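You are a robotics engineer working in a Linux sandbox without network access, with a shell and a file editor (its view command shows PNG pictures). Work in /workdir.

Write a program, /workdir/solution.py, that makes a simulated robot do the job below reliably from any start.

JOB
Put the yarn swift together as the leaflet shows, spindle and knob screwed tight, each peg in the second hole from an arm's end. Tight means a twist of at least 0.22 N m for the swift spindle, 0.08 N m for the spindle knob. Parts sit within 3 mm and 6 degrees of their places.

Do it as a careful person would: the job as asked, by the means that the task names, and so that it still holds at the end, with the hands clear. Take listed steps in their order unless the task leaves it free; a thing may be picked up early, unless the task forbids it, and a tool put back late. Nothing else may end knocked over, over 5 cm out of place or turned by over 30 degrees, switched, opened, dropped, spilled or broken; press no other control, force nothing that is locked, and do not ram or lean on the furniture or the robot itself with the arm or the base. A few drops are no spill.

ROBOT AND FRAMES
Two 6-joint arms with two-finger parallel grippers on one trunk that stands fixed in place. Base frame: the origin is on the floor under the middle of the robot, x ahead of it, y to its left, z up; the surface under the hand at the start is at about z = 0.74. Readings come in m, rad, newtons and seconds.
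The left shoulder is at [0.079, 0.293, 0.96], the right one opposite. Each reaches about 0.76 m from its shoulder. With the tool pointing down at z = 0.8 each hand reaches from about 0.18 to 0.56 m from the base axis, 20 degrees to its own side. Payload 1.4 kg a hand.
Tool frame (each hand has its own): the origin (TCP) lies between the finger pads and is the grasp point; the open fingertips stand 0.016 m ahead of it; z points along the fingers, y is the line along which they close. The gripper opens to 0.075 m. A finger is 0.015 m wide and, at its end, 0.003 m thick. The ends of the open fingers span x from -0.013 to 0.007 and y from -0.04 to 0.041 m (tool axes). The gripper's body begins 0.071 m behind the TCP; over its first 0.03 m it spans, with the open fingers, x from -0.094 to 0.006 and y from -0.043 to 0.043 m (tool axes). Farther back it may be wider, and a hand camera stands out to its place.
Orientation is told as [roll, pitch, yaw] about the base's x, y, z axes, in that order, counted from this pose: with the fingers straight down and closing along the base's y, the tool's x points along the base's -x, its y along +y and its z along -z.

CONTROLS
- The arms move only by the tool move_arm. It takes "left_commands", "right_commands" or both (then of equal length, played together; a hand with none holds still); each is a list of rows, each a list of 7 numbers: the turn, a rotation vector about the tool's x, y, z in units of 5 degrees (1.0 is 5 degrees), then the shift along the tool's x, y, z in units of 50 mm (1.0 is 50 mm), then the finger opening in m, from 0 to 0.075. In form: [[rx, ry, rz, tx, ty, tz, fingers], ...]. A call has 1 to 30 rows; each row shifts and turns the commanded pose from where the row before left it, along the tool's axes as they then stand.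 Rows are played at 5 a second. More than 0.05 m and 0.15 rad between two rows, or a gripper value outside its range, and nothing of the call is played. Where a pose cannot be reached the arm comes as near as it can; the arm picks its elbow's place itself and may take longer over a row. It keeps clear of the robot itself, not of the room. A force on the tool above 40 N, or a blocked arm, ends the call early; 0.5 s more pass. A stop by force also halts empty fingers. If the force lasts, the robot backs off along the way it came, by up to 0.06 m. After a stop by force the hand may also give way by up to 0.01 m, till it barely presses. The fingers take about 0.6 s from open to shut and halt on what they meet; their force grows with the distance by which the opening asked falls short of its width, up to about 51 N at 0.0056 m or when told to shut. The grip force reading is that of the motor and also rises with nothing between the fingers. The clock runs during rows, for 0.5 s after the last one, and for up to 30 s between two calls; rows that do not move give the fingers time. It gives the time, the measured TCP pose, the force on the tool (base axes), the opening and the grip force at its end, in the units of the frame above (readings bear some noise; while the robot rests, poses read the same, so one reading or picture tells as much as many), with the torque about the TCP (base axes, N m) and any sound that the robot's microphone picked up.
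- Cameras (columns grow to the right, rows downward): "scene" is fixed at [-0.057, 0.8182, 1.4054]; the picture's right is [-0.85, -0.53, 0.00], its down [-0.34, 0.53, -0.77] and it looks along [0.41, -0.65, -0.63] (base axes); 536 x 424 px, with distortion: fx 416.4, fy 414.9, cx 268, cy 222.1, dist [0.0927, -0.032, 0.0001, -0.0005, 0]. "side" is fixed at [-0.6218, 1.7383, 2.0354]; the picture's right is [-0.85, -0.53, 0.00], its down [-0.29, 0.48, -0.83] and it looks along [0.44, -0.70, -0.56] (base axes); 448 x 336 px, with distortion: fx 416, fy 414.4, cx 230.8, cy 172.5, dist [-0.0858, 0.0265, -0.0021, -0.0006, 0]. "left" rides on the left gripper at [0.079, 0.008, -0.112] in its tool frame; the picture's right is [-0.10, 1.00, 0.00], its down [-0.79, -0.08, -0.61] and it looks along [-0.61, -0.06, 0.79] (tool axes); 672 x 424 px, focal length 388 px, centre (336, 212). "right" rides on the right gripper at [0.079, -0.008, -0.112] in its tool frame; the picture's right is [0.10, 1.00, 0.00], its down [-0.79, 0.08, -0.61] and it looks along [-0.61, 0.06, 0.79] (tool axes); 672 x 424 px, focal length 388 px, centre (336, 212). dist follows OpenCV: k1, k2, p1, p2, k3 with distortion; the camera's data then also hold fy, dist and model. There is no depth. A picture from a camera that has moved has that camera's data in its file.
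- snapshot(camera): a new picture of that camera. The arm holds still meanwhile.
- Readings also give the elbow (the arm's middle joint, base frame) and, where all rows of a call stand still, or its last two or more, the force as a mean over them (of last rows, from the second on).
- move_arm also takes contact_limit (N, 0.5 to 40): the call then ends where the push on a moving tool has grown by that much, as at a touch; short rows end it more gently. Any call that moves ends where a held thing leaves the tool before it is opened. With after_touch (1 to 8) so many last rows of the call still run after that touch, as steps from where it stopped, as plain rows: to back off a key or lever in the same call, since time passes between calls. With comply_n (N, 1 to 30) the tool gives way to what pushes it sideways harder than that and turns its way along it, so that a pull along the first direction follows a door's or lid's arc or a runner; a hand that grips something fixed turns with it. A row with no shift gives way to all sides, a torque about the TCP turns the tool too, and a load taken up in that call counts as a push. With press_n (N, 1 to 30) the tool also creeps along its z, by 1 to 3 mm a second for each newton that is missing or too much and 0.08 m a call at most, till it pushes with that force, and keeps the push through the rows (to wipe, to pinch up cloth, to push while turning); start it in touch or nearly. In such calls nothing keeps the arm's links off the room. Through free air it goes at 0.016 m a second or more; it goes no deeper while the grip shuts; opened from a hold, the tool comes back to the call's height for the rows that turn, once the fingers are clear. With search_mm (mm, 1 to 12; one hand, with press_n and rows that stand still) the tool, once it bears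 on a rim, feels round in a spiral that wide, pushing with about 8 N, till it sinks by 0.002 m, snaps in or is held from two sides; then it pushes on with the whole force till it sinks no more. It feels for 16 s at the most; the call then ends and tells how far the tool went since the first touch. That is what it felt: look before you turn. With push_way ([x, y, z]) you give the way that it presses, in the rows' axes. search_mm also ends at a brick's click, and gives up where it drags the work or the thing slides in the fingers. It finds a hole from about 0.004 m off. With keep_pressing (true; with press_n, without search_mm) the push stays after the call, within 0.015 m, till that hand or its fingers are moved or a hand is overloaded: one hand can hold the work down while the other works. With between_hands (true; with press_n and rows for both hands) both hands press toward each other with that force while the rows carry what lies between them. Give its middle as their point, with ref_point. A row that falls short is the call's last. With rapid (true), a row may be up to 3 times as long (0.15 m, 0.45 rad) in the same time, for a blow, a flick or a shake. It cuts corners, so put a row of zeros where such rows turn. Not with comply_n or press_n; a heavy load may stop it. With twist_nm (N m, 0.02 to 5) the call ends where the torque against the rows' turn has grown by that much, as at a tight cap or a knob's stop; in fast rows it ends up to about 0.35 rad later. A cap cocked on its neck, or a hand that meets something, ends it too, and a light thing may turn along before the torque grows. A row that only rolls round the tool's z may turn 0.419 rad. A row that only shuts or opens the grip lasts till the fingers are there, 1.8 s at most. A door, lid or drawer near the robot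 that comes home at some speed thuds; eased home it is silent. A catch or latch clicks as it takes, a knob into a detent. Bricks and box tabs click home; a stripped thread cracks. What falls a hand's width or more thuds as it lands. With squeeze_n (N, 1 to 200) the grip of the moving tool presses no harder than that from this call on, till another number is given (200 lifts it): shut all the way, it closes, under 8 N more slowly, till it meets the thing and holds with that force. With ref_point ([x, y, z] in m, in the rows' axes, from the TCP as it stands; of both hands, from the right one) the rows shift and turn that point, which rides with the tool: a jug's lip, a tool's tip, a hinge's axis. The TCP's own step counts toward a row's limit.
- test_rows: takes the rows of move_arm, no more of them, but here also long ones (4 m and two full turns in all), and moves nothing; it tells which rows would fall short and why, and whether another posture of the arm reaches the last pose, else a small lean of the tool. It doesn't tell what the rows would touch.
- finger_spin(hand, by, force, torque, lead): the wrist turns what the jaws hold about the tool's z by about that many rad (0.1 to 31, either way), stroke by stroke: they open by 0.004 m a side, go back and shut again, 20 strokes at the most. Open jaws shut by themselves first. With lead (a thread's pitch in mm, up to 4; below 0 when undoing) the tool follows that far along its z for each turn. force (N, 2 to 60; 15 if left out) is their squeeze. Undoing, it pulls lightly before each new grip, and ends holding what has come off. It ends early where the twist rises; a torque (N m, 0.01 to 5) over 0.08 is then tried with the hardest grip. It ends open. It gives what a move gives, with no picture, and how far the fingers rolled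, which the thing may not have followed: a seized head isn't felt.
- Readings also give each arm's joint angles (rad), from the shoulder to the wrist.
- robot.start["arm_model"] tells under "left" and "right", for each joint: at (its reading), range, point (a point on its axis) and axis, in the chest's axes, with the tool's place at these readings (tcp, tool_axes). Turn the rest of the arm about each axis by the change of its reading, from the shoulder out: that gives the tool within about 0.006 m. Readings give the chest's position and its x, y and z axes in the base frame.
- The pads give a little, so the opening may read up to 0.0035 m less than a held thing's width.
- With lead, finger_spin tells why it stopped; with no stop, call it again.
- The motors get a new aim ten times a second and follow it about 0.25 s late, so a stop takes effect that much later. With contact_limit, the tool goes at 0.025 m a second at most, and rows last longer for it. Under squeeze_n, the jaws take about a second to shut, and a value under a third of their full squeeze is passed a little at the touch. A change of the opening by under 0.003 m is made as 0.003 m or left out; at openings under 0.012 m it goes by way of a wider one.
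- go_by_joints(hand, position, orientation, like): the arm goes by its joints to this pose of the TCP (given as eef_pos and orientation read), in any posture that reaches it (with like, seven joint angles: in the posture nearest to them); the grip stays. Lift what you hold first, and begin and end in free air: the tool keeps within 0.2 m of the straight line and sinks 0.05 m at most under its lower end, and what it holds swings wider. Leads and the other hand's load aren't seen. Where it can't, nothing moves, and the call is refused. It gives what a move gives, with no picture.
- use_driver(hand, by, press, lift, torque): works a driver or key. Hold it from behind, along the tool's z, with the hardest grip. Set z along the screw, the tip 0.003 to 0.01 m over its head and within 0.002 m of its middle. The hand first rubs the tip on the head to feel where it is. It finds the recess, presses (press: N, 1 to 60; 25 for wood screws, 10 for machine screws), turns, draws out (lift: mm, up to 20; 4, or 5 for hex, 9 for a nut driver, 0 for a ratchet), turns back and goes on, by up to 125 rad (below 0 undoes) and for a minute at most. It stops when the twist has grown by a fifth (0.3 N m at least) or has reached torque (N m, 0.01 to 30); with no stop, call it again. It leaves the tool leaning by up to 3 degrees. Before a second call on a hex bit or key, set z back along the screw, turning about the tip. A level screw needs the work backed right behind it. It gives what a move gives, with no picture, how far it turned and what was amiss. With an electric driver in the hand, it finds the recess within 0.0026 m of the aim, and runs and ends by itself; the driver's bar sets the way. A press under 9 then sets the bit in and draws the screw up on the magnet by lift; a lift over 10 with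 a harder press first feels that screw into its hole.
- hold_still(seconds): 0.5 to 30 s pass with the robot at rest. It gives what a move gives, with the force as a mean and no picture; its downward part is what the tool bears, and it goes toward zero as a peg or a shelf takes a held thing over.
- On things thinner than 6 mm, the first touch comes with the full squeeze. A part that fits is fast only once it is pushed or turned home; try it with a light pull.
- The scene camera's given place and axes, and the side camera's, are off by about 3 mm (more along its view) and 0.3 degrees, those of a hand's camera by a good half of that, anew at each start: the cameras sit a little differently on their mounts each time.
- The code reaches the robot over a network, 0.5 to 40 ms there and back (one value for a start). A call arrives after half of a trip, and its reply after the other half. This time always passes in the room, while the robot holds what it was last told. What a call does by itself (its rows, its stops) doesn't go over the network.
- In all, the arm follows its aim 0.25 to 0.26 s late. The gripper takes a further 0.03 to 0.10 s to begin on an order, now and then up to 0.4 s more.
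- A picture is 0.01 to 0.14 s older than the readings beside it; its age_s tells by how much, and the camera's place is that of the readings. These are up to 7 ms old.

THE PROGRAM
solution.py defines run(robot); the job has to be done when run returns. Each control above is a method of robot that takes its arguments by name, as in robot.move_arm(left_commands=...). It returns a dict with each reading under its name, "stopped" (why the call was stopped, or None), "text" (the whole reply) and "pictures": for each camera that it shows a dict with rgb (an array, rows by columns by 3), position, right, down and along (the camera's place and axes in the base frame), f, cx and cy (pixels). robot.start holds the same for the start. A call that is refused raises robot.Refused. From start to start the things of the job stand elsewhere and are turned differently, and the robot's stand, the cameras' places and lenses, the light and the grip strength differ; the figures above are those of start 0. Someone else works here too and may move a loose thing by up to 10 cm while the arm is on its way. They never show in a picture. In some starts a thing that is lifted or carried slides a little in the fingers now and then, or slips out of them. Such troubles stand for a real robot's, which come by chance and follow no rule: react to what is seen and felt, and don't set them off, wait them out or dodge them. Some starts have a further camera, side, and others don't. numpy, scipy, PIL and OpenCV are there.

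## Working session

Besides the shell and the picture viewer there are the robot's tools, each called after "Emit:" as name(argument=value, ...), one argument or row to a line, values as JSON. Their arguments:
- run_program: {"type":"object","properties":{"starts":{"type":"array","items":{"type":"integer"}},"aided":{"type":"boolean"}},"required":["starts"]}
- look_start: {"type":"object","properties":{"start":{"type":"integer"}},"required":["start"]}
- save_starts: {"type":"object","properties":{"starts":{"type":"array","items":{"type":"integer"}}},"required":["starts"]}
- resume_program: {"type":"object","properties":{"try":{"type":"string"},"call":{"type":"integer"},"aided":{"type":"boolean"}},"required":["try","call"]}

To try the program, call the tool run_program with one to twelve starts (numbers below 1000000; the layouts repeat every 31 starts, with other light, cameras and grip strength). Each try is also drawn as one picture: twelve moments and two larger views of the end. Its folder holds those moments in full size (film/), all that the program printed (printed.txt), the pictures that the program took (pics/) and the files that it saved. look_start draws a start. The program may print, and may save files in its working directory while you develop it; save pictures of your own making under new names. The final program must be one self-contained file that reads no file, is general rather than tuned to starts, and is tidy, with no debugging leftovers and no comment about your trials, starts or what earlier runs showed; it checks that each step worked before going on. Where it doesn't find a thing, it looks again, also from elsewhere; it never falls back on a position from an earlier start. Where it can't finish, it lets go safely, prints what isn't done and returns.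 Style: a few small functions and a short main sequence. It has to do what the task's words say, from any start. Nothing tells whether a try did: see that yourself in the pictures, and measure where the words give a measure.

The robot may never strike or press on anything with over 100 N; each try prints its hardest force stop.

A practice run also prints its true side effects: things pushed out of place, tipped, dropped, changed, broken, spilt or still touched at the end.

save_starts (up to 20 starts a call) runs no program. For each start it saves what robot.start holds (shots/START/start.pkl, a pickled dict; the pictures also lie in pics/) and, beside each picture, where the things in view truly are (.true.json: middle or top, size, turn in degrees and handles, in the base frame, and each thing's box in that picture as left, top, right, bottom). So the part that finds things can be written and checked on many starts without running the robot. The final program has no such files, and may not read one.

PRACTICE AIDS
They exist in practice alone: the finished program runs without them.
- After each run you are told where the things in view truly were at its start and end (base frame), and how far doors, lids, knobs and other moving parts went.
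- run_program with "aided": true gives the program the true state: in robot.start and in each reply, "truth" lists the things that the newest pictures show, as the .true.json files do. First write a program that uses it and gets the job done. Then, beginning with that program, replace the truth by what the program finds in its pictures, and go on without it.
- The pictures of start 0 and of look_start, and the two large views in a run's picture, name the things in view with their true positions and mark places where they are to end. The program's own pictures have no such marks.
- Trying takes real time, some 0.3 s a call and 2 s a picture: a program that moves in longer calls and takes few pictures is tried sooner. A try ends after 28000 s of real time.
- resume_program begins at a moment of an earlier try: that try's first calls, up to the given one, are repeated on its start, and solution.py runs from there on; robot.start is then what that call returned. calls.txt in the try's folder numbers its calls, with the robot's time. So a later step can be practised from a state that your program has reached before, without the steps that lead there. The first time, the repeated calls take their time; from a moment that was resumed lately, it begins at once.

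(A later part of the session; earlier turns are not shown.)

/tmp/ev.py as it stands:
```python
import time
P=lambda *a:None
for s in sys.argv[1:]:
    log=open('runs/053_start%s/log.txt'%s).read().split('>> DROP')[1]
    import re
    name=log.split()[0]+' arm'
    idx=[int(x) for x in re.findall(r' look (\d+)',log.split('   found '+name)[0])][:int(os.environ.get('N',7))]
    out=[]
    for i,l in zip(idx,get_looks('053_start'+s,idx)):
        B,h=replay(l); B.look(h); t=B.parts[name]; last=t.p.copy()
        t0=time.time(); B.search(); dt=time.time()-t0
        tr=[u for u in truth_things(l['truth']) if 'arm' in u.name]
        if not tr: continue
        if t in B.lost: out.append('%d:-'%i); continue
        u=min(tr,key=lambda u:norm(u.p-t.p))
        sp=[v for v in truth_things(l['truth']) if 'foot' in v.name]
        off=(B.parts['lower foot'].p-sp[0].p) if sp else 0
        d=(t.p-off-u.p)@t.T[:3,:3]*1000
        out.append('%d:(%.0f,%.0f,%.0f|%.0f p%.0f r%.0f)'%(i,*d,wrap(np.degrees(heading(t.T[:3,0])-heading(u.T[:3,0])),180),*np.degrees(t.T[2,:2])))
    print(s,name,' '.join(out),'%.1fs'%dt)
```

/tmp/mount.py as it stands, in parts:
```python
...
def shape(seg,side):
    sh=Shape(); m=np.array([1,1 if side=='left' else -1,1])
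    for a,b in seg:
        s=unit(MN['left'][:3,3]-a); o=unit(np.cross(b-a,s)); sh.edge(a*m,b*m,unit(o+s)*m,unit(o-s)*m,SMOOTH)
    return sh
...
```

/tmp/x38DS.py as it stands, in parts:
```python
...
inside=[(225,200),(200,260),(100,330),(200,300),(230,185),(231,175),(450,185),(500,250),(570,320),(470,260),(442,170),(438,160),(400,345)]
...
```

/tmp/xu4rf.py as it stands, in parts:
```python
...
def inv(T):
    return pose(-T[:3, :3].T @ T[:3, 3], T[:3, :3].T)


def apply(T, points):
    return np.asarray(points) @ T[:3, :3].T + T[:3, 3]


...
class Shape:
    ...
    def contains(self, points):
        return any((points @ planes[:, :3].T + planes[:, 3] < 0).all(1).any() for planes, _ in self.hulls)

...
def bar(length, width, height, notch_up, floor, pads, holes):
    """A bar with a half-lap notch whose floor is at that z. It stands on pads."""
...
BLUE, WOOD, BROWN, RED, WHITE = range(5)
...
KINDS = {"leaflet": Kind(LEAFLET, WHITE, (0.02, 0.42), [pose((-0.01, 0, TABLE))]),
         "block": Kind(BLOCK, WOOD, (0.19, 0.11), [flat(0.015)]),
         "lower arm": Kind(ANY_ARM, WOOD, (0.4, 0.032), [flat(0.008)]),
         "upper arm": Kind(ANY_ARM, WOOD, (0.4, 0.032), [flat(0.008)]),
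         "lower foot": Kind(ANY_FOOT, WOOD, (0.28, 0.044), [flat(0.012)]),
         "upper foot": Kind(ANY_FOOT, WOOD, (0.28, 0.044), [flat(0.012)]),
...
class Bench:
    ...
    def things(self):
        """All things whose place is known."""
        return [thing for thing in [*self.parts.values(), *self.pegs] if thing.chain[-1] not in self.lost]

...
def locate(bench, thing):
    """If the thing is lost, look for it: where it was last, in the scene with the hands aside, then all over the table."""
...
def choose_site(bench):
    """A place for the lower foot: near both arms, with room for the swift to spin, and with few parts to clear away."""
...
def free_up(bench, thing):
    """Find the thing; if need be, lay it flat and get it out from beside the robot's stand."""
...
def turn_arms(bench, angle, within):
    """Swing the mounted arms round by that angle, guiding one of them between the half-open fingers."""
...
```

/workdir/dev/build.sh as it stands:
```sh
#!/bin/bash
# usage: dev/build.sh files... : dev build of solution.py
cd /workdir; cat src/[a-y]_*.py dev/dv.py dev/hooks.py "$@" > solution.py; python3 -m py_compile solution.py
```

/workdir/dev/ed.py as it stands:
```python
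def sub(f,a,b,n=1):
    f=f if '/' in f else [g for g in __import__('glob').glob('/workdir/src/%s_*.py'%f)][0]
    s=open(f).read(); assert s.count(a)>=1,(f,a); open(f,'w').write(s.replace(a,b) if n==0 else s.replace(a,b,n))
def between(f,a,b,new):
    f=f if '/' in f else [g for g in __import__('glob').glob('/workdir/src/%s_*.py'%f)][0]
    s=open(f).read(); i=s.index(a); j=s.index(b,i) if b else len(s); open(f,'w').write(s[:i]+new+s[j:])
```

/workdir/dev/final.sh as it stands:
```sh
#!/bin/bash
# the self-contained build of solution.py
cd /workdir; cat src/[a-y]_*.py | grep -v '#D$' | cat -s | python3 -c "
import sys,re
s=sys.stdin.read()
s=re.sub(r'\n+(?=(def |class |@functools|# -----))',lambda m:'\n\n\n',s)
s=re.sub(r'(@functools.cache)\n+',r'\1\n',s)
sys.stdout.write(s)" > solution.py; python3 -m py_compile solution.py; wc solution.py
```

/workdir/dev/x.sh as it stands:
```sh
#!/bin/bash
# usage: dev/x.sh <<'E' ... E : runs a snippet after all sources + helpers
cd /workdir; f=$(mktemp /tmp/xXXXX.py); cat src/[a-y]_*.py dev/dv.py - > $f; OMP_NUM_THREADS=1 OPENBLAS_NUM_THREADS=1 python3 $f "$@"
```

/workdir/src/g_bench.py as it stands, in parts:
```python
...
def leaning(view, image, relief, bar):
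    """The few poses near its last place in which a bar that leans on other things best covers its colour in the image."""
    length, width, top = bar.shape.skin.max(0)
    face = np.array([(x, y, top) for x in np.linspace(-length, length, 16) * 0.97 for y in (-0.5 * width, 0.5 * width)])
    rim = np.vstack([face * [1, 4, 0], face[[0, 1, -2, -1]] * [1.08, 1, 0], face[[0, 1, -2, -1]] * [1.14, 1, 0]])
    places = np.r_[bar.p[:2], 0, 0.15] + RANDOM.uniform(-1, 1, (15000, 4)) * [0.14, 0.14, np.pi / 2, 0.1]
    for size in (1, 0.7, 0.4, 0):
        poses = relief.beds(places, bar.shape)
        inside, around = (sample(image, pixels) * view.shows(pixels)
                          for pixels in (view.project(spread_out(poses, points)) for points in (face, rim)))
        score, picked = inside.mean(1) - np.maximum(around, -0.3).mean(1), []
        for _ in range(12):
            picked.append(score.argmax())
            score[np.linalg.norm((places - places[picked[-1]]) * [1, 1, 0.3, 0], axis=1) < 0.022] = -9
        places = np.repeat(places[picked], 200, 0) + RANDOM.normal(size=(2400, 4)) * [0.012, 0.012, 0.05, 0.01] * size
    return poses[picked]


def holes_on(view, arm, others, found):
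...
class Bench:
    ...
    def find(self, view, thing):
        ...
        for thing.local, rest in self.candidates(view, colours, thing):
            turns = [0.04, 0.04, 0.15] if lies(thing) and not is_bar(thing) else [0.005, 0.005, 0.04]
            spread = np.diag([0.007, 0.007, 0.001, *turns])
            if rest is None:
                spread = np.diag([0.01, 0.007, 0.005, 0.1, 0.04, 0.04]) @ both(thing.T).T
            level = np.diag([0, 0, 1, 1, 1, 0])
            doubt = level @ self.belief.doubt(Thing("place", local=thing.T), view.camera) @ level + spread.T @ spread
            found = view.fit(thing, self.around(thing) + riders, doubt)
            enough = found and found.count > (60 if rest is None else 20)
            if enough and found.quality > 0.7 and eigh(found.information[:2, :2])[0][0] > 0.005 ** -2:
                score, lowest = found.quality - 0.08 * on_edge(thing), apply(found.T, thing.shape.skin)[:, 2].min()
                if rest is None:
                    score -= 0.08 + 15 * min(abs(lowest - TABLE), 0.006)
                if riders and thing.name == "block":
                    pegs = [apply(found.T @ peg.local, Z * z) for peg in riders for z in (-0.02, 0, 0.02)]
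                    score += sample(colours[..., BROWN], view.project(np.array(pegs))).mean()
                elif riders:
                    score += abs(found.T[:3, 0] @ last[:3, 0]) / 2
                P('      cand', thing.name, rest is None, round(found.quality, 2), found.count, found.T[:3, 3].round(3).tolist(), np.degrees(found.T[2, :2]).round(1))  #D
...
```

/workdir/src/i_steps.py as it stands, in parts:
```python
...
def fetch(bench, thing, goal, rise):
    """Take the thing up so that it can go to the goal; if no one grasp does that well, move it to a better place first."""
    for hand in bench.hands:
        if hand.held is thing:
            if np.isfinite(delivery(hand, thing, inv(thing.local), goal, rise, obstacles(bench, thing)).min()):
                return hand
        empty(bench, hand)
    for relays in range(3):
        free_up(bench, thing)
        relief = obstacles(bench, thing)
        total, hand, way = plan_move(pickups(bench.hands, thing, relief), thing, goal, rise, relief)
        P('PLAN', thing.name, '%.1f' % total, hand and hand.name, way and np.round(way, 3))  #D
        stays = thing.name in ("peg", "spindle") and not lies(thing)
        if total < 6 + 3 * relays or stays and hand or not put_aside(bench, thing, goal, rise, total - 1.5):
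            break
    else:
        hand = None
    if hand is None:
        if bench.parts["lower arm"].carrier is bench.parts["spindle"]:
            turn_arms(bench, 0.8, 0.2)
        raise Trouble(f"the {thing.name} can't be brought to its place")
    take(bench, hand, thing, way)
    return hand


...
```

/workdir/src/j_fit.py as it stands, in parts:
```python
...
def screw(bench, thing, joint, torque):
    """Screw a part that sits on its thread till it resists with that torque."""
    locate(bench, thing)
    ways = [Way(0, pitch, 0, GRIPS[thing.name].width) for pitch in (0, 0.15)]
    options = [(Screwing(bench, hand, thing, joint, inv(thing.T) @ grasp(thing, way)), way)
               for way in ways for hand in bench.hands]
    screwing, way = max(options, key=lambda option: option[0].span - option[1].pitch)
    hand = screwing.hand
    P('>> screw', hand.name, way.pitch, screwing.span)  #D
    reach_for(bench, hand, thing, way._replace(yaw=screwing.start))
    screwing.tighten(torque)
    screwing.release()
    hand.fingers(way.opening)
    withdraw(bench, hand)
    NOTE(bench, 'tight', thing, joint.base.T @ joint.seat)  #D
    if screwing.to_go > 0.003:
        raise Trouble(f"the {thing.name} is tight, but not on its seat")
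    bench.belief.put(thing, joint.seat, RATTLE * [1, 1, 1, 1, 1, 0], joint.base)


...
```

View /workdir/m.png

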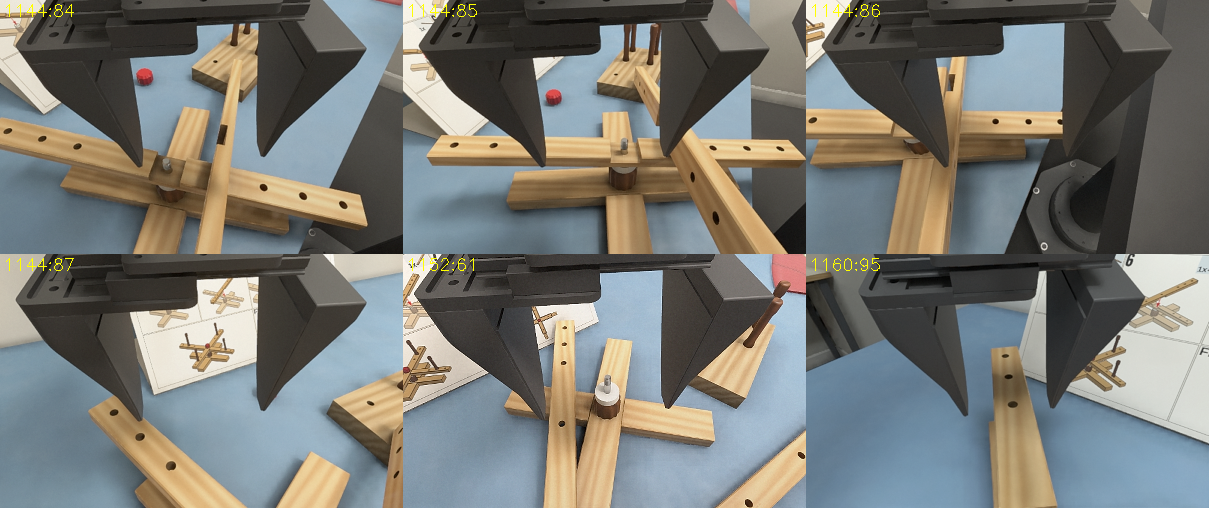

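```bash
cd /workdir; PYTHONPATH=dev python3 - <<'E'
from ed import *
sub('g','''    return poses[picked]

''','''    return poses[picked][inside[picked].mean(1) > 0.08]


def runs_through(bar, T, others):
    """Whether a bar at T would run through one of these wooden things."""
    axis = apply(T, np.outer(np.r_[-16:-3, 4:17], X) * bar.shape.radius / 17)
    return any(other.shape.contains(apply(inv(other.T), axis)) for other in others if KINDS[other.name].colour == WOOD)

''')
sub('g','''            enough = found and found.count > (60 if rest is None else 20)
            if enough and found.quality > 0.7 and eigh(found.information[:2, :2])[0][0] > 0.005 ** -2:
''','''            if not found or thing.name.endswith(("arm", "foot")) and runs_through(thing, found.T, self.things):
                continue
            sharp = found.count > (60 if rest is None else 20) and eigh(found.information[:2, :2])[0][0] > 0.005 ** -2
            if sharp and found.quality > 0.7:
''')
sub('i','''            turn_arms(bench, 0.8, 0.2)
        raise Trouble''','''            turn_arms(bench, 0.8, 0.2)
        bench.missed = thing
        raise Trouble''')
sub('i','''        locate(bench, thing)
    bench.site = choose_site(bench)
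''','''        locate(bench, thing)
    free_up(bench, foot)
    bench.site = choose_site(bench)
''')
E
sed -i "s/053_start%s\/log.txt'%s/%s_start%s\/log.txt'%(R,s)/; s/'053_start'+s/R+'_start'+s/; s/^import time/import time; R=os.environ.get('R','053')/" /tmp/ev.py
(N=5 dev/x.sh 1141 1144 1142 1140 1143 1145 1148 1153 1146 1147 1151 < /tmp/ev.py > /tmp/o1 2>&1 & R=054 N=6 dev/x.sh 1144 1152 1141 1142 1148 1153 1156 1157 1162 < /tmp/ev.py; wait; echo; cat /tmp/o1)
```

```text
1144 upper arm 84:- 85:- 86:- 87:- 0.9s
1152 lower arm 61:- 7.3s
1141 upper arm 97:(-0,-0,1|0 p-18 r-1) 3.7s
1142 upper arm 76:(2,0,-4|-0 p-0 r4) 5.1s
1148 upper arm 92:(0,0,0|-0 p-22 r1) 7.0s
1153 upper arm 89:- 90:(-1,5,-3|2 p19 r7) 4.9s
1156 upper arm 71:(2,-2,-2|-0 p21 r3) 72:- 73:(0,-0,-2|-1 p20 r3) 6.5s
1157 upper arm 76:(10,-3,-18|-1 p2 r-7) 6.0s
1162 upper arm 77:(1,0,-0|0 p-0 r-0) 5.1s

1141 upper arm 98:(1,0,0|1 p-17 r0) 99:- 100:(-1,-0,-0|0 p17 r-1) 101:(-3,-1,-2|0 p17 r-1) 102:(1,1,-1|0 p-17 r1) 3.1s
1144 upper arm 78:(1,-0,0|1 p-20 r4) 79:(2,-1,-1|1 p-20 r3) 80:- 81:(-4,1,3|1 p-21 r3) 82:- 1.0s
1142 upper arm 84:(2,-0,-6|-1 p-5 r4) 5.1s
1140 lower arm 67:(2,0,-2|-0 p1 r-0) 7.2s
1143 lower arm 63:(2,-0,-0|-0 p-0 r0) 8.5s
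1145 upper arm 81:(-1,0,-0|-0 p0 r-1) 3.4s
1148 upper arm 77:- 78:(-0,-4,-2|-1 p20 r2) 79:(-0,3,3|0 p22 r3) 80:- 81:- 6.5s
1153 upper arm 80:- 81:(-0,1,-0|0 p20 r8) 82:(-1,3,-2|1 p19 r8) 83:(-1,6,4|2 p21 r5) 84:(-1,2,2|0 p20 r6) 5.1s
1146 lower arm 72:(2,-0,-4|-0 p-5 r-2) 4.9s
1147 upper arm 77:(2,-0,-3|0 p7 r6) 78:(2,-2,-2|1 p7 r6) 79:(1,0,-1|0 p6 r6) 6.3s
1151 upper arm 78:(-1,2,1|-1 p4 r1) 8.6s
```

```bash
cd /workdir; cp -r src bak/src_055; dev/build.sh dev/drop.py
```

```text
(no output)
```

Emit:
run_program(
  starts=[1152,1144,1172,1164,1161,1165,1168,1169],
  aided=true,
)

```text
start 1152: the program ran to its end; ended at 489 s after 317 calls; force stops 0; side effects: none; picture: runs/055_start1152/film.png
truly, at the start (base frame, m): lower swift foot middle [0.519, 0.373, 0.752], turned -69.0 degrees; upper swift foot middle [0.396, 0.479, 0.752], turned -94.0 degrees; bearing ring middle [0.313, 0.179, 0.745], turned -167.0 degrees; swift arm middle [0.242, 0.496, 0.748], turned 71.0 degrees; swift arm middle [0.244, 0.031, 0.748], turned -94.0 degrees; yarn peg middle [0.392, -0.071, 0.805], turned -72.0 degrees; yarn peg middle [0.445, -0.054, 0.805], turned -72.0 degrees; yarn peg middle [0.409, -0.124, 0.805], turned -72.0 degrees; yarn peg middle [0.462, -0.107, 0.805], turned -72.0 degrees; swift spindle middle [0.45, 0.035, 0.795], turned -176.0 degrees; spindle knob middle [0.432, 0.096, 0.751], turned 49.0 degrees; red t-shirt middle [0.395, -0.569, 0.742], its own corners (two of the hem, then the upper outer ends) [[0.178, -0.437, 0.742], [0.204, -0.737, 0.743], [0.516, -0.79, 0.743], [0.476, -0.331, 0.743]], the middle of its top edge [0.574, -0.554, 0.742], 100% lying open; peg block middle [0.414, -0.049, 0.755], turned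 -72.0 degrees
truly, at the end (base frame, m): 
dev drop; trying again
the lower arm is not where it was; trying again
the lower arm is not where it was; trying again
the lower arm is not where it was; trying again
the lower arm is not where it was; trying again
the lower arm is not where it was; trying again
the lower arm is not where it was; trying again
the lower arm is not where it was; trying again
the lower arm is not where it was; trying again
Not done: putting the lower arm on, putting the upper arm on

start 1144: the program ran to its end; ended at 559 s after 360 calls; force stops 0; side effects: none; picture: runs/055_start1144/film.png
truly, at the start (base frame, m): lower swift foot middle [0.303, 0.288, 0.752], turned -87.0 degrees; upper swift foot middle [0.531, 0.366, 0.752], turned -130.0 degrees; bearing ring middle [0.552, 0.204, 0.745], turned 65.0 degrees; swift arm middle [0.373, 0.401, 0.748], turned -91.0 degrees; swift arm middle [0.347, -0.125, 0.748], turned -76.0 degrees; yarn peg middle [0.458, -0.1, 0.805], turned -87.0 degrees; yarn peg middle [0.514, -0.097, 0.805], turned -87.0 degrees; yarn peg middle [0.461, -0.155, 0.805], turned -87.0 degrees; yarn peg middle [0.517, -0.152, 0.805], turned -87.0 degrees; swift spindle middle [0.603, -0.075, 0.757], turned 88.0 degrees; spindle knob middle [0.6, 0.074, 0.751], turned 174.0 degrees; red t-shirt middle [0.495, -0.72, 0.742], its own corners (two of the hem, then the upper outer ends) [[0.277, -0.587, 0.742], [0.304, -0.887, 0.743], [0.616, -0.94, 0.743], [0.575, -0.481, 0.743]], the middle of its top edge [0.674, -0.704, 0.742], 100% lying open; peg block middle [0.485, -0.083, 0.755], turned -87.0 degrees
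truly, at the end (base frame, m): lower swift foot middle [0.441, 0.196, 0.752], turned -2.0 degrees; upper swift foot middle [0.441, 0.196, 0.752], turned 88.0 degrees; bearing ring middle [0.441, 0.197, 0.801], turned 8.0 degrees; swift arm middle [0.441, 0.196, 0.814], turned 88.0 degrees; swift arm middle [0.441, 0.197, 0.814], turned -2.0 degrees; yarn peg middle [0.458, -0.1, 0.805], turned -87.0 degrees; yarn peg middle [0.514, -0.097, 0.805], turned -87.0 degrees; yarn peg middle [0.461, -0.155, 0.805], turned -87.0 degrees; yarn peg middle [0.517, -0.152, 0.805], turned -87.0 degrees; swift spindle middle [0.441, 0.196, 0.789], turned 98.0 degrees; spindle knob middle [0.6, 0.074, 0.751], turned 174.0 degrees; red t-shirt middle [0.495, -0.72, 0.742], its own corners (two of the hem, then the upper outer ends) [[0.277, -0.587, 0.742], [0.304, -0.887, 0.743], [0.616, -0.94, 0.743], [0.575, -0.481, 0.743]], the middle of its top edge [0.674, -0.704, 0.742], 100% lying open
the left arm was stopped: stopped in row 9 (left hand): the held thing left the tool; the commanded pose is now the measured one; trying again
the upper foot is not where it was; trying again
dev drop; trying again
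the lower arm is not where it was; trying again
The yarn swift is together.

start 1172: the program ran to its end; ended at 505 s after 349 calls; force stops 0; side effects: none; picture: runs/055_start1172/film.png
truly, at the start (base frame, m): lower swift foot middle [0.202, 0.008, 0.752], turned -83.0 degrees; upper swift foot middle [0.523, 0.368, 0.752], turned 76.0 degrees; bearing ring middle [0.398, 0.149, 0.745], turned -106.0 degrees; swift arm middle [0.294, 0.328, 0.748], turned -87.0 degrees; swift arm middle [0.327, -0.143, 0.748], turned -88.0 degrees; yarn peg middle [0.485, -0.206, 0.805], turned -121.0 degrees; yarn peg middle [0.533, -0.235, 0.805], turned -121.0 degrees; yarn peg middle [0.457, -0.253, 0.805], turned -121.0 degrees; yarn peg middle [0.505, -0.282, 0.805], turned -121.0 degrees; swift spindle middle [0.653, -0.253, 0.758], turned 64.0 degrees; spindle knob middle [0.464, 0.044, 0.751], turned 56.0 degrees; red t-shirt middle [0.395, -0.77, 0.742], its own corners (two of the hem, then the upper outer ends) [[0.177, -0.637, 0.742], [0.204, -0.937, 0.743], [0.516, -0.99, 0.743], [0.475, -0.531, 0.743]], the middle of its top edge [0.574, -0.754, 0.742], 100% lying open; peg block middle [0.517, -0.207, 0.755], turned -121.0 degrees
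truly, at the end (base frame, m): lower swift foot middle [0.378, 0.169, 0.752], turned -95.0 degrees; upper swift foot middle [0.378, 0.168, 0.752], turned -5.0 degrees; bearing ring middle [0.378, 0.168, 0.801], turned -140.0 degrees; swift arm middle [0.378, 0.168, 0.814], turned 175.0 degrees; swift arm middle [0.378, 0.169, 0.814], turned -95.0 degrees; yarn peg middle [0.485, -0.206, 0.805], turned -121.0 degrees; yarn peg middle [0.533, -0.235, 0.805], turned -121.0 degrees; yarn peg middle [0.457, -0.253, 0.805], turned -121.0 degrees; yarn peg middle [0.505, -0.282, 0.805], turned -121.0 degrees; swift spindle middle [0.378, 0.169, 0.789], turned 7.0 degrees; spindle knob middle [0.464, 0.044, 0.751], turned 56.0 degrees; red t-shirt middle [0.395, -0.77, 0.742], its own corners (two of the hem, then the upper outer ends) [[0.177, -0.637, 0.742], [0.204, -0.937, 0.743], [0.516, -0.99, 0.743], [0.475, -0.531, 0.743]], the middle of its top edge [0.574, -0.754, 0.742], 100% lying open
dev drop; trying again
The yarn swift is together.

start 1164: the program ran to its end; ended at 400 s after 309 calls; force stops 0; side effects: none; picture: runs/055_start1164/film.png
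truly, at the start (base frame, m): lower swift foot middle [0.332, 0.231, 0.752], turned -1.0 degrees; upper swift foot middle [0.481, 0.509, 0.752], turned 179.0 degrees; bearing ring middle [0.566, 0.32, 0.745], turned 154.0 degrees; swift arm middle [0.225, 0.497, 0.748], turned -99.0 degrees; swift arm middle [0.241, -0.016, 0.748], turned -76.0 degrees; yarn peg middle [0.383, -0.028, 0.805], turned -117.0 degrees; yarn peg middle [0.433, -0.054, 0.805], turned -117.0 degrees; yarn peg middle [0.358, -0.077, 0.805], turned -117.0 degrees; yarn peg middle [0.408, -0.103, 0.805], turned -117.0 degrees; swift spindle middle [0.465, 0.009, 0.795], turned -117.0 degrees; spindle knob middle [0.554, 0.142, 0.751], turned -9.0 degrees; red t-shirt middle [0.395, -0.619, 0.742], its own corners (two of the hem, then the upper outer ends) [[0.178, -0.487, 0.742], [0.204, -0.787, 0.743], [0.516, -0.84, 0.743], [0.476, -0.381, 0.743]], the middle of its top edge [0.574, -0.604, 0.742], 100% lying open; peg block middle [0.415, -0.027, 0.755], turned -117.0 degrees; leaflet middle [0.734, 0.23, 0.873], turned -90.0 degrees
truly, at the end (base frame, m): lower swift foot middle [0.394, 0.213, 0.752], turned 44.0 degrees; upper swift foot middle [0.394, 0.213, 0.752], turned 135.0 degrees; bearing ring middle [0.394, 0.213, 0.801], turned 4.0 degrees; swift arm middle [0.394, 0.213, 0.814], turned 135.0 degrees; swift arm middle [0.394, 0.213, 0.814], turned 45.0 degrees; yarn peg middle [0.382, -0.028, 0.805], turned -117.0 degrees; yarn peg middle [0.432, -0.053, 0.805], turned -117.0 degrees; yarn peg middle [0.358, -0.077, 0.805], turned -117.0 degrees; yarn peg middle [0.408, -0.102, 0.805], turned -117.0 degrees; swift spindle middle [0.394, 0.213, 0.789], turned -134.0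 degrees; spindle knob middle [0.554, 0.142, 0.752], turned -9.0 degrees; red t-shirt middle [0.395, -0.619, 0.742], its own corners (two of the hem, then the upper outer ends) [[0.178, -0.487, 0.742], [0.204, -0.787, 0.743], [0.516, -0.84, 0.743], [0.476, -0.381, 0.743]], the middle of its top edge [0.574, -0.604, 0.742], 100% lying open
the left arm was stopped: stopped in row 4 (left hand): the held thing left the tool; the commanded pose is now the measured one; trying again
dev drop; trying again
The yarn swift is together.

start 1161: the program ran to its end; ended at 590 s after 381 calls; force stops 0; side effects: none; picture: runs/055_start1161/film.png
truly, at the start (base frame, m): lower swift foot middle [0.489, 0.229, 0.752], turned 96.0 degrees; upper swift foot middle [0.369, 0.253, 0.752], turned -90.0 degrees; bearing ring middle [0.573, -0.101, 0.745], turned -175.0 degrees; swift arm middle [0.305, 0.247, 0.748], turned -92.0 degrees; swift arm middle [0.216, -0.074, 0.748], turned -90.0 degrees; yarn peg middle [0.382, -0.19, 0.805], turned -114.0 degrees; yarn peg middle [0.434, -0.213, 0.805], turned -114.0 degrees; yarn peg middle [0.36, -0.241, 0.805], turned -114.0 degrees; yarn peg middle [0.411, -0.263, 0.805], turned -114.0 degrees; swift spindle middle [0.525, -0.122, 0.757], turned -62.0 degrees; spindle knob middle [0.449, -0.012, 0.751], turned 46.0 degrees; peg block middle [0.414, -0.188, 0.755], turned -114.0 degrees; red t-shirt middle [0.395, -0.77, 0.742], its own corners (two of the hem, then the upper outer ends) [[0.177, -0.637, 0.742], [0.204, -0.937, 0.743], [0.516, -0.99, 0.743], [0.475, -0.531, 0.743]], the middle of its top edge [0.574, -0.754, 0.742], 100% lying open; leaflet middle [0.724, 0.066, 0.873], turned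 -88.0 degrees
truly, at the end (base frame, m): lower swift foot middle [0.398, 0.073, 0.752], turned -151.0 degrees; upper swift foot middle [0.398, 0.073, 0.752], turned 119.0 degrees; bearing ring middle [0.398, 0.073, 0.801], turned -159.0 degrees; swift arm middle [0.398, 0.073, 0.814], turned -60.0 degrees; swift arm middle [0.398, 0.073, 0.814], turned -150.0 degrees; yarn peg middle [0.382, -0.19, 0.805], turned -114.0 degrees; yarn peg middle [0.433, -0.213, 0.805], turned -114.0 degrees; yarn peg middle [0.36, -0.241, 0.805], turned -114.0 degrees; yarn peg middle [0.411, -0.263, 0.805], turned -114.0 degrees; swift spindle middle [0.398, 0.073, 0.789], turned 85.0 degrees; spindle knob middle [0.396, 0.47, 0.752], turned -156.0 degrees; red t-shirt middle [0.395, -0.77, 0.742], its own corners (two of the hem, then the upper outer ends) [[0.177, -0.637, 0.742], [0.204, -0.937, 0.743], [0.516, -0.99, 0.743], [0.475, -0.531, 0.743]], the middle of its top edge [0.574, -0.754, 0.742], 100% lying open
the lower foot is not where it was; trying again
dev drop; trying again
The yarn swift is together.

start 1165: the program ran to its end; ended at 846 s after 541 calls; force stops 0; side effects: none; picture: runs/055_start1165/film.png
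truly, at the start (base frame, m): lower swift foot middle [0.357, 0.18, 0.752], turned -2.0 degrees; upper swift foot middle [0.417, 0.399, 0.752], turned -57.0 degrees; bearing ring middle [0.495, -0.162, 0.745], turned 56.0 degrees; swift arm middle [0.234, 0.445, 0.748], turned -102.0 degrees; swift arm middle [0.272, -0.103, 0.748], turned -81.0 degrees; yarn peg middle [0.364, -0.151, 0.805], turned -92.0 degrees; yarn peg middle [0.42, -0.153, 0.805], turned -92.0 degrees; yarn peg middle [0.362, -0.206, 0.805], turned -92.0 degrees; yarn peg middle [0.418, -0.208, 0.805], turned -92.0 degrees; swift spindle middle [0.485, -0.032, 0.757], turned 153.0 degrees; spindle knob middle [0.474, 0.078, 0.751], turned -2.0 degrees; peg block middle [0.393, -0.137, 0.755], turned -92.0 degrees; leaflet middle [0.719, 0.106, 0.873], turned -86.0 degrees
truly, at the end (base frame, m): lower swift foot middle [0.389, 0.198, 0.752], turned -2.0 degrees; upper swift foot middle [0.389, 0.198, 0.752], turned -91.0 degrees; bearing ring middle [0.39, 0.198, 0.801], turned 23.0 degrees; swift arm middle [0.39, 0.198, 0.814], turned 76.0 degrees; swift arm middle [0.389, 0.198, 0.814], turned -14.0 degrees; yarn peg middle [0.364, -0.151, 0.805], turned -92.0 degrees; yarn peg middle [0.42, -0.153, 0.805], turned -92.0 degrees; yarn peg middle [0.362, -0.206, 0.805], turned -92.0 degrees; yarn peg middle [0.418, -0.208, 0.805], turned -92.0 degrees; swift spindle middle [0.389, 0.198, 0.789], turned -150.0 degrees; spindle knob middle [0.474, 0.078, 0.751], turned -2.0 degrees; red t-shirt middle [0.395, -0.67, 0.742], its own corners (two of the hem, then the upper outer ends) [[0.177, -0.537, 0.742], [0.204, -0.837, 0.743], [0.516, -0.89, 0.743], [0.475, -0.431, 0.743]], the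 middle of its top edge [0.574, -0.654, 0.742], 100% lying open
dev drop; trying again
the upper arm does not go in; trying again
the upper arm has slipped; trying again
the upper arm has slipped; trying again
the left arm was stopped: stopped in row 5 (left hand): the held thing left the tool; the commanded pose is now the measured one; trying again
The yarn swift is together.

start 1168: the program ran to its end; ended at 423 s after 312 calls; force stops 0; side effects: none; picture: runs/055_start1168/film.png
truly, at the start (base frame, m): lower swift foot middle [0.372, 0.103, 0.752], turned 2.0 degrees; upper swift foot middle [0.361, 0.341, 0.752], turned -96.0 degrees; bearing ring middle [0.497, 0.265, 0.745], turned -18.0 degrees; swift arm middle [0.258, 0.368, 0.748], turned 90.0 degrees; swift arm middle [0.292, -0.158, 0.748], turned -73.0 degrees; yarn peg middle [0.426, -0.231, 0.805], turned -93.0 degrees; yarn peg middle [0.482, -0.233, 0.805], turned -93.0 degrees; yarn peg middle [0.424, -0.286, 0.805], turned -93.0 degrees; yarn peg middle [0.48, -0.288, 0.805], turned -93.0 degrees; swift spindle middle [0.541, -0.116, 0.757], turned 103.0 degrees; spindle knob middle [0.474, -0.012, 0.751], turned -146.0 degrees; peg block middle [0.455, -0.217, 0.755], turned -93.0 degrees
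truly, at the end (base frame, m): lower swift foot middle [0.405, 0.123, 0.752], turned -2.0 degrees; upper swift foot middle [0.405, 0.123, 0.752], turned 88.0 degrees; bearing ring middle [0.404, 0.123, 0.801], turned 173.0 degrees; swift arm middle [0.405, 0.123, 0.814], turned -93.0 degrees; swift arm middle [0.405, 0.123, 0.814], turned -3.0 degrees; yarn peg middle [0.426, -0.231, 0.805], turned -93.0 degrees; yarn peg middle [0.482, -0.233, 0.805], turned -93.0 degrees; yarn peg middle [0.424, -0.286, 0.805], turned -93.0 degrees; yarn peg middle [0.48, -0.288, 0.805], turned -93.0 degrees; swift spindle middle [0.405, 0.123, 0.789], turned 68.0 degrees; spindle knob middle [0.474, -0.012, 0.751], turned -146.0 degrees; red t-shirt middle [0.395, -0.77, 0.742], its own corners (two of the hem, then the upper outer ends) [[0.177, -0.637, 0.742], [0.204, -0.937, 0.743], [0.516, -0.99, 0.743], [0.475, -0.531, 0.743]], the middle of its top edge [0.574, -0.754, 0.742], 100% lying open
dev drop; trying again
The yarn swift is together.

start 1169: the program ran to its end; ended at 525 s after 353 calls; force stops 0; side effects: none; picture: runs/055_start1169/film.png
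truly, at the start (base frame, m): lower swift foot middle [0.489, 0.273, 0.752], turned -1.0 degrees; upper swift foot middle [0.508, 0.505, 0.752], turned 144.0 degrees; bearing ring middle [0.235, 0.166, 0.745], turned -32.0 degrees; swift arm middle [0.297, 0.532, 0.748], turned -94.0 degrees; swift arm middle [0.328, 0.031, 0.748], turned -81.0 degrees; yarn peg middle [0.456, -0.015, 0.805], turned -76.0 degrees; yarn peg middle [0.51, -0.002, 0.805], turned -76.0 degrees; yarn peg middle [0.469, -0.068, 0.805], turned -76.0 degrees; yarn peg middle [0.523, -0.055, 0.805], turned -76.0 degrees; swift spindle middle [0.543, 0.159, 0.757], turned 152.0 degrees; spindle knob middle [0.477, 0.186, 0.751], turned -76.0 degrees; red t-shirt middle [0.445, -0.569, 0.742], its own corners (two of the hem, then the upper outer ends) [[0.228, -0.437, 0.742], [0.254, -0.737, 0.743], [0.566, -0.79, 0.743], [0.526, -0.331, 0.743]], the middle of its top edge [0.624, -0.554, 0.742], 100% lying open; peg block middle [0.48, 0.006, 0.755], turned -76.0 degrees
truly, at the end (base frame, m): lower swift foot middle [0.41, 0.28, 0.752], turned -3.0 degrees; upper swift foot middle [0.41, 0.281, 0.752], turned 88.0 degrees; bearing ring middle [0.409, 0.281, 0.801], turned -94.0 degrees; swift arm middle [0.41, 0.28, 0.814], turned 80.0 degrees; swift arm middle [0.41, 0.28, 0.814], turned -10.0 degrees; yarn peg middle [0.456, -0.015, 0.805], turned -76.0 degrees; yarn peg middle [0.51, -0.002, 0.805], turned -76.0 degrees; yarn peg middle [0.469, -0.068, 0.805], turned -76.0 degrees; yarn peg middle [0.523, -0.055, 0.805], turned -76.0 degrees; swift spindle middle [0.41, 0.28, 0.789], turned 67.0 degrees; spindle knob middle [0.28, -0.063, 0.752], turned -61.0 degrees; red t-shirt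 middle [0.445, -0.569, 0.742], its own corners (two of the hem, then the upper outer ends) [[0.228, -0.437, 0.742], [0.254, -0.737, 0.743], [0.566, -0.79, 0.743], [0.526, -0.331, 0.743]], the middle of its top edge [0.624, -0.554, 0.742], 100% lying open
the left arm was stopped: stopped in row 4 (left hand): the held thing left the tool; the commanded pose is now the measured one; trying again
dev drop; trying again
The yarn swift is together.
```

```bash
cd /workdir; dev/final.sh; grep -A400 ">> DROP" runs/055_start1152/log.txt | grep -v "^   #\|checkpoint" | cut -c1-150 | head -30; echo; grep -A900 ">> DROP" runs/055_start1165/log.txt | grep "PLAN\|TROUB\|found\|>> fit\|regain" | cut -c1-150 | head -24
```

```text
  2418  14929 117694 solution.py
>> DROP lower arm 16 20 [0.41 0.2  0.89] spindle [0.43 0.19 0.79]
TROUBLE mount dev drop
 look 64 left Lfoot Uarm Ufoot spindle ring block
 look 65 left Uarm(-1,-0,0|0.2) Lfoot Ufoot spindle ring block peg peg.
 look 66 left Lfoot Uarm Ufoot spindle ring block
 look 67 left Lfoot Ufoot block(-1,0,0|0.2) spindle ring
      cand lower arm True 1.0 148 [0.448, 0.251, 0.764] [ 1.4 -1. ]
      cand lower arm True 1.0 147 [0.447, 0.251, 0.767] [0.9 0.1]
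      cand lower arm True 1.0 149 [0.448, 0.251, 0.765] [ 1.6 -0.8]
      cand lower arm True 1.0 148 [0.448, 0.251, 0.765] [ 1.5 -0.7]
      cand lower arm True 1.0 149 [0.446, 0.252, 0.768] [0.8 0.3]
      cand lower arm True 1.0 147 [0.448, 0.251, 0.763] [ 1.8 -1.2]
   found lower arm [0.448, 0.251, 0.764] 
PLAN lower arm 4.5 left [0.   0.75 0.   0.03 0.  ]
 look 68 left Lfoot(-2,1,-1|0.4) Larm! spindle Ufoot block peg peg. ring Larm!
TROUBLE mount the lower arm is not where it was
 look 69 left Lfoot(0,-1,1|0.1) Larm(-1,1,3|2.1) Ufoot block spindle ring
PLAN lower arm 4.4 left [ 0.    0.3   0.    0.03 -0.18]
 look 70 left Lfoot Larm! Ufoot block spindle peg peg ring peg peg Larm!
TROUBLE mount the lower arm is not where it was
 look 71 left Lfoot(0,1,-0|0.1) Larm(-2,-1,2|0.4) Ufoot Uarm spindle block ring
PLAN lower arm 5.5 left [ 0.    0.3  -0.04  0.03 -0.18]
 look 72 left Lfoot(-1,-1,1|0.2) Larm! Ufoot block peg peg peg peg spindle ring. Larm!
TROUBLE mount the lower arm is not where it was
 look 73 left Lfoot Larm Ufoot block spindle peg peg ring Uarm peg.
PLAN lower arm 6.2 left [0.   0.15 0.   0.03 0.  ]
PLAN relay lower arm 3.3 ('left', array([0.  , 0.45, 0.1 , 0.03, 0.  ]), array([0.44, 0.49]))
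 look 74 left Larm(-1,-1,0|0.2) Ufoot spindle block ring Lfoot
 look 75 left Larm(0,1,1|0.1) Ufoot Lfoot(-1,-0,0|0.1) ring! spindle(1,1,-1|0.1) ring!
 look 76 left Ufoot Larm(0,1,0|0.5) spindle Lfoot ring! block. ring!

TROUBLE mount dev drop
   found upper arm [0.377, 0.143, 0.816] 
PLAN upper arm 4.7 left [ 0.    0.45 -0.04  0.03  0.  ]
>> fit upper arm left 0.13 [0.28 0.33 2.08 0.61 1.55 0.24]
TROUBLE mount the upper arm does not go in
PLAN upper arm 1.3 left [0.   0.15 0.04 0.03 0.  ]
TROUBLE mount the upper arm has slipped
>> regain upper arm -0.02 (np.float64(0.97), 156, [0.0, 0.004, -0.028, -0.0, -0.014, 0.015])
TROUBLE mount the upper arm has slipped
   found upper arm [0.399, 0.514, 0.748] 
PLAN upper arm 2.4 left [ 0.    0.15 -0.04  0.03  0.  ]
>> fit upper arm left 0.18 [0.28 0.3  2.13 0.53 1.55 0.09]
TROUBLE mount the left arm was stopped: stopped in row 5 (left hand): the held thing left the tool; the commanded pose is now the measured one
   found upper arm [0.385, 0.507, 0.748] 
PLAN upper arm 1.5 left [0.   0.15 0.03 0.03 0.  ]
>> fit upper arm left 0.16 [0.28 0.56 1.73 0.69 1.55 0.08]
```

```bash
cd /workdir; wc -l solution.py; awk 'length>130' solution.py | wc -l; grep -n '#D' solution.py | head; python3 -m pyflakes solution.py 2>&1 | head; cp solution.py bak/solution_056.py; grep -n -i -E 'trial|debug|start [0-9]|run [0-9]|truth|open\(|imwrite|pickle' solution.py | head
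```

```text
2418 solution.py
0
python3.13: No module named pyflakes
593:        trial = Thing(thing.name, thing.shape, thing.T)
594:        edges = self.edges(trial, others)
597:        total = self.search(trial, edges, doubt)
601:            trial.local = moved(thing.T, total[:3], total[3:])
602:            rows, normals, outline = self.edges(trial, others)
605:            pixels, flow = self.flow(trial, rows)
606:            coarse = np.hypot(1, rows[:, 15:] * self.f[0] / norm(trial.p - self.camera.p) / 1.2)
1034:    def regain(self, hand, trials):
1038:        for thing.local in [*trials, start]:
```

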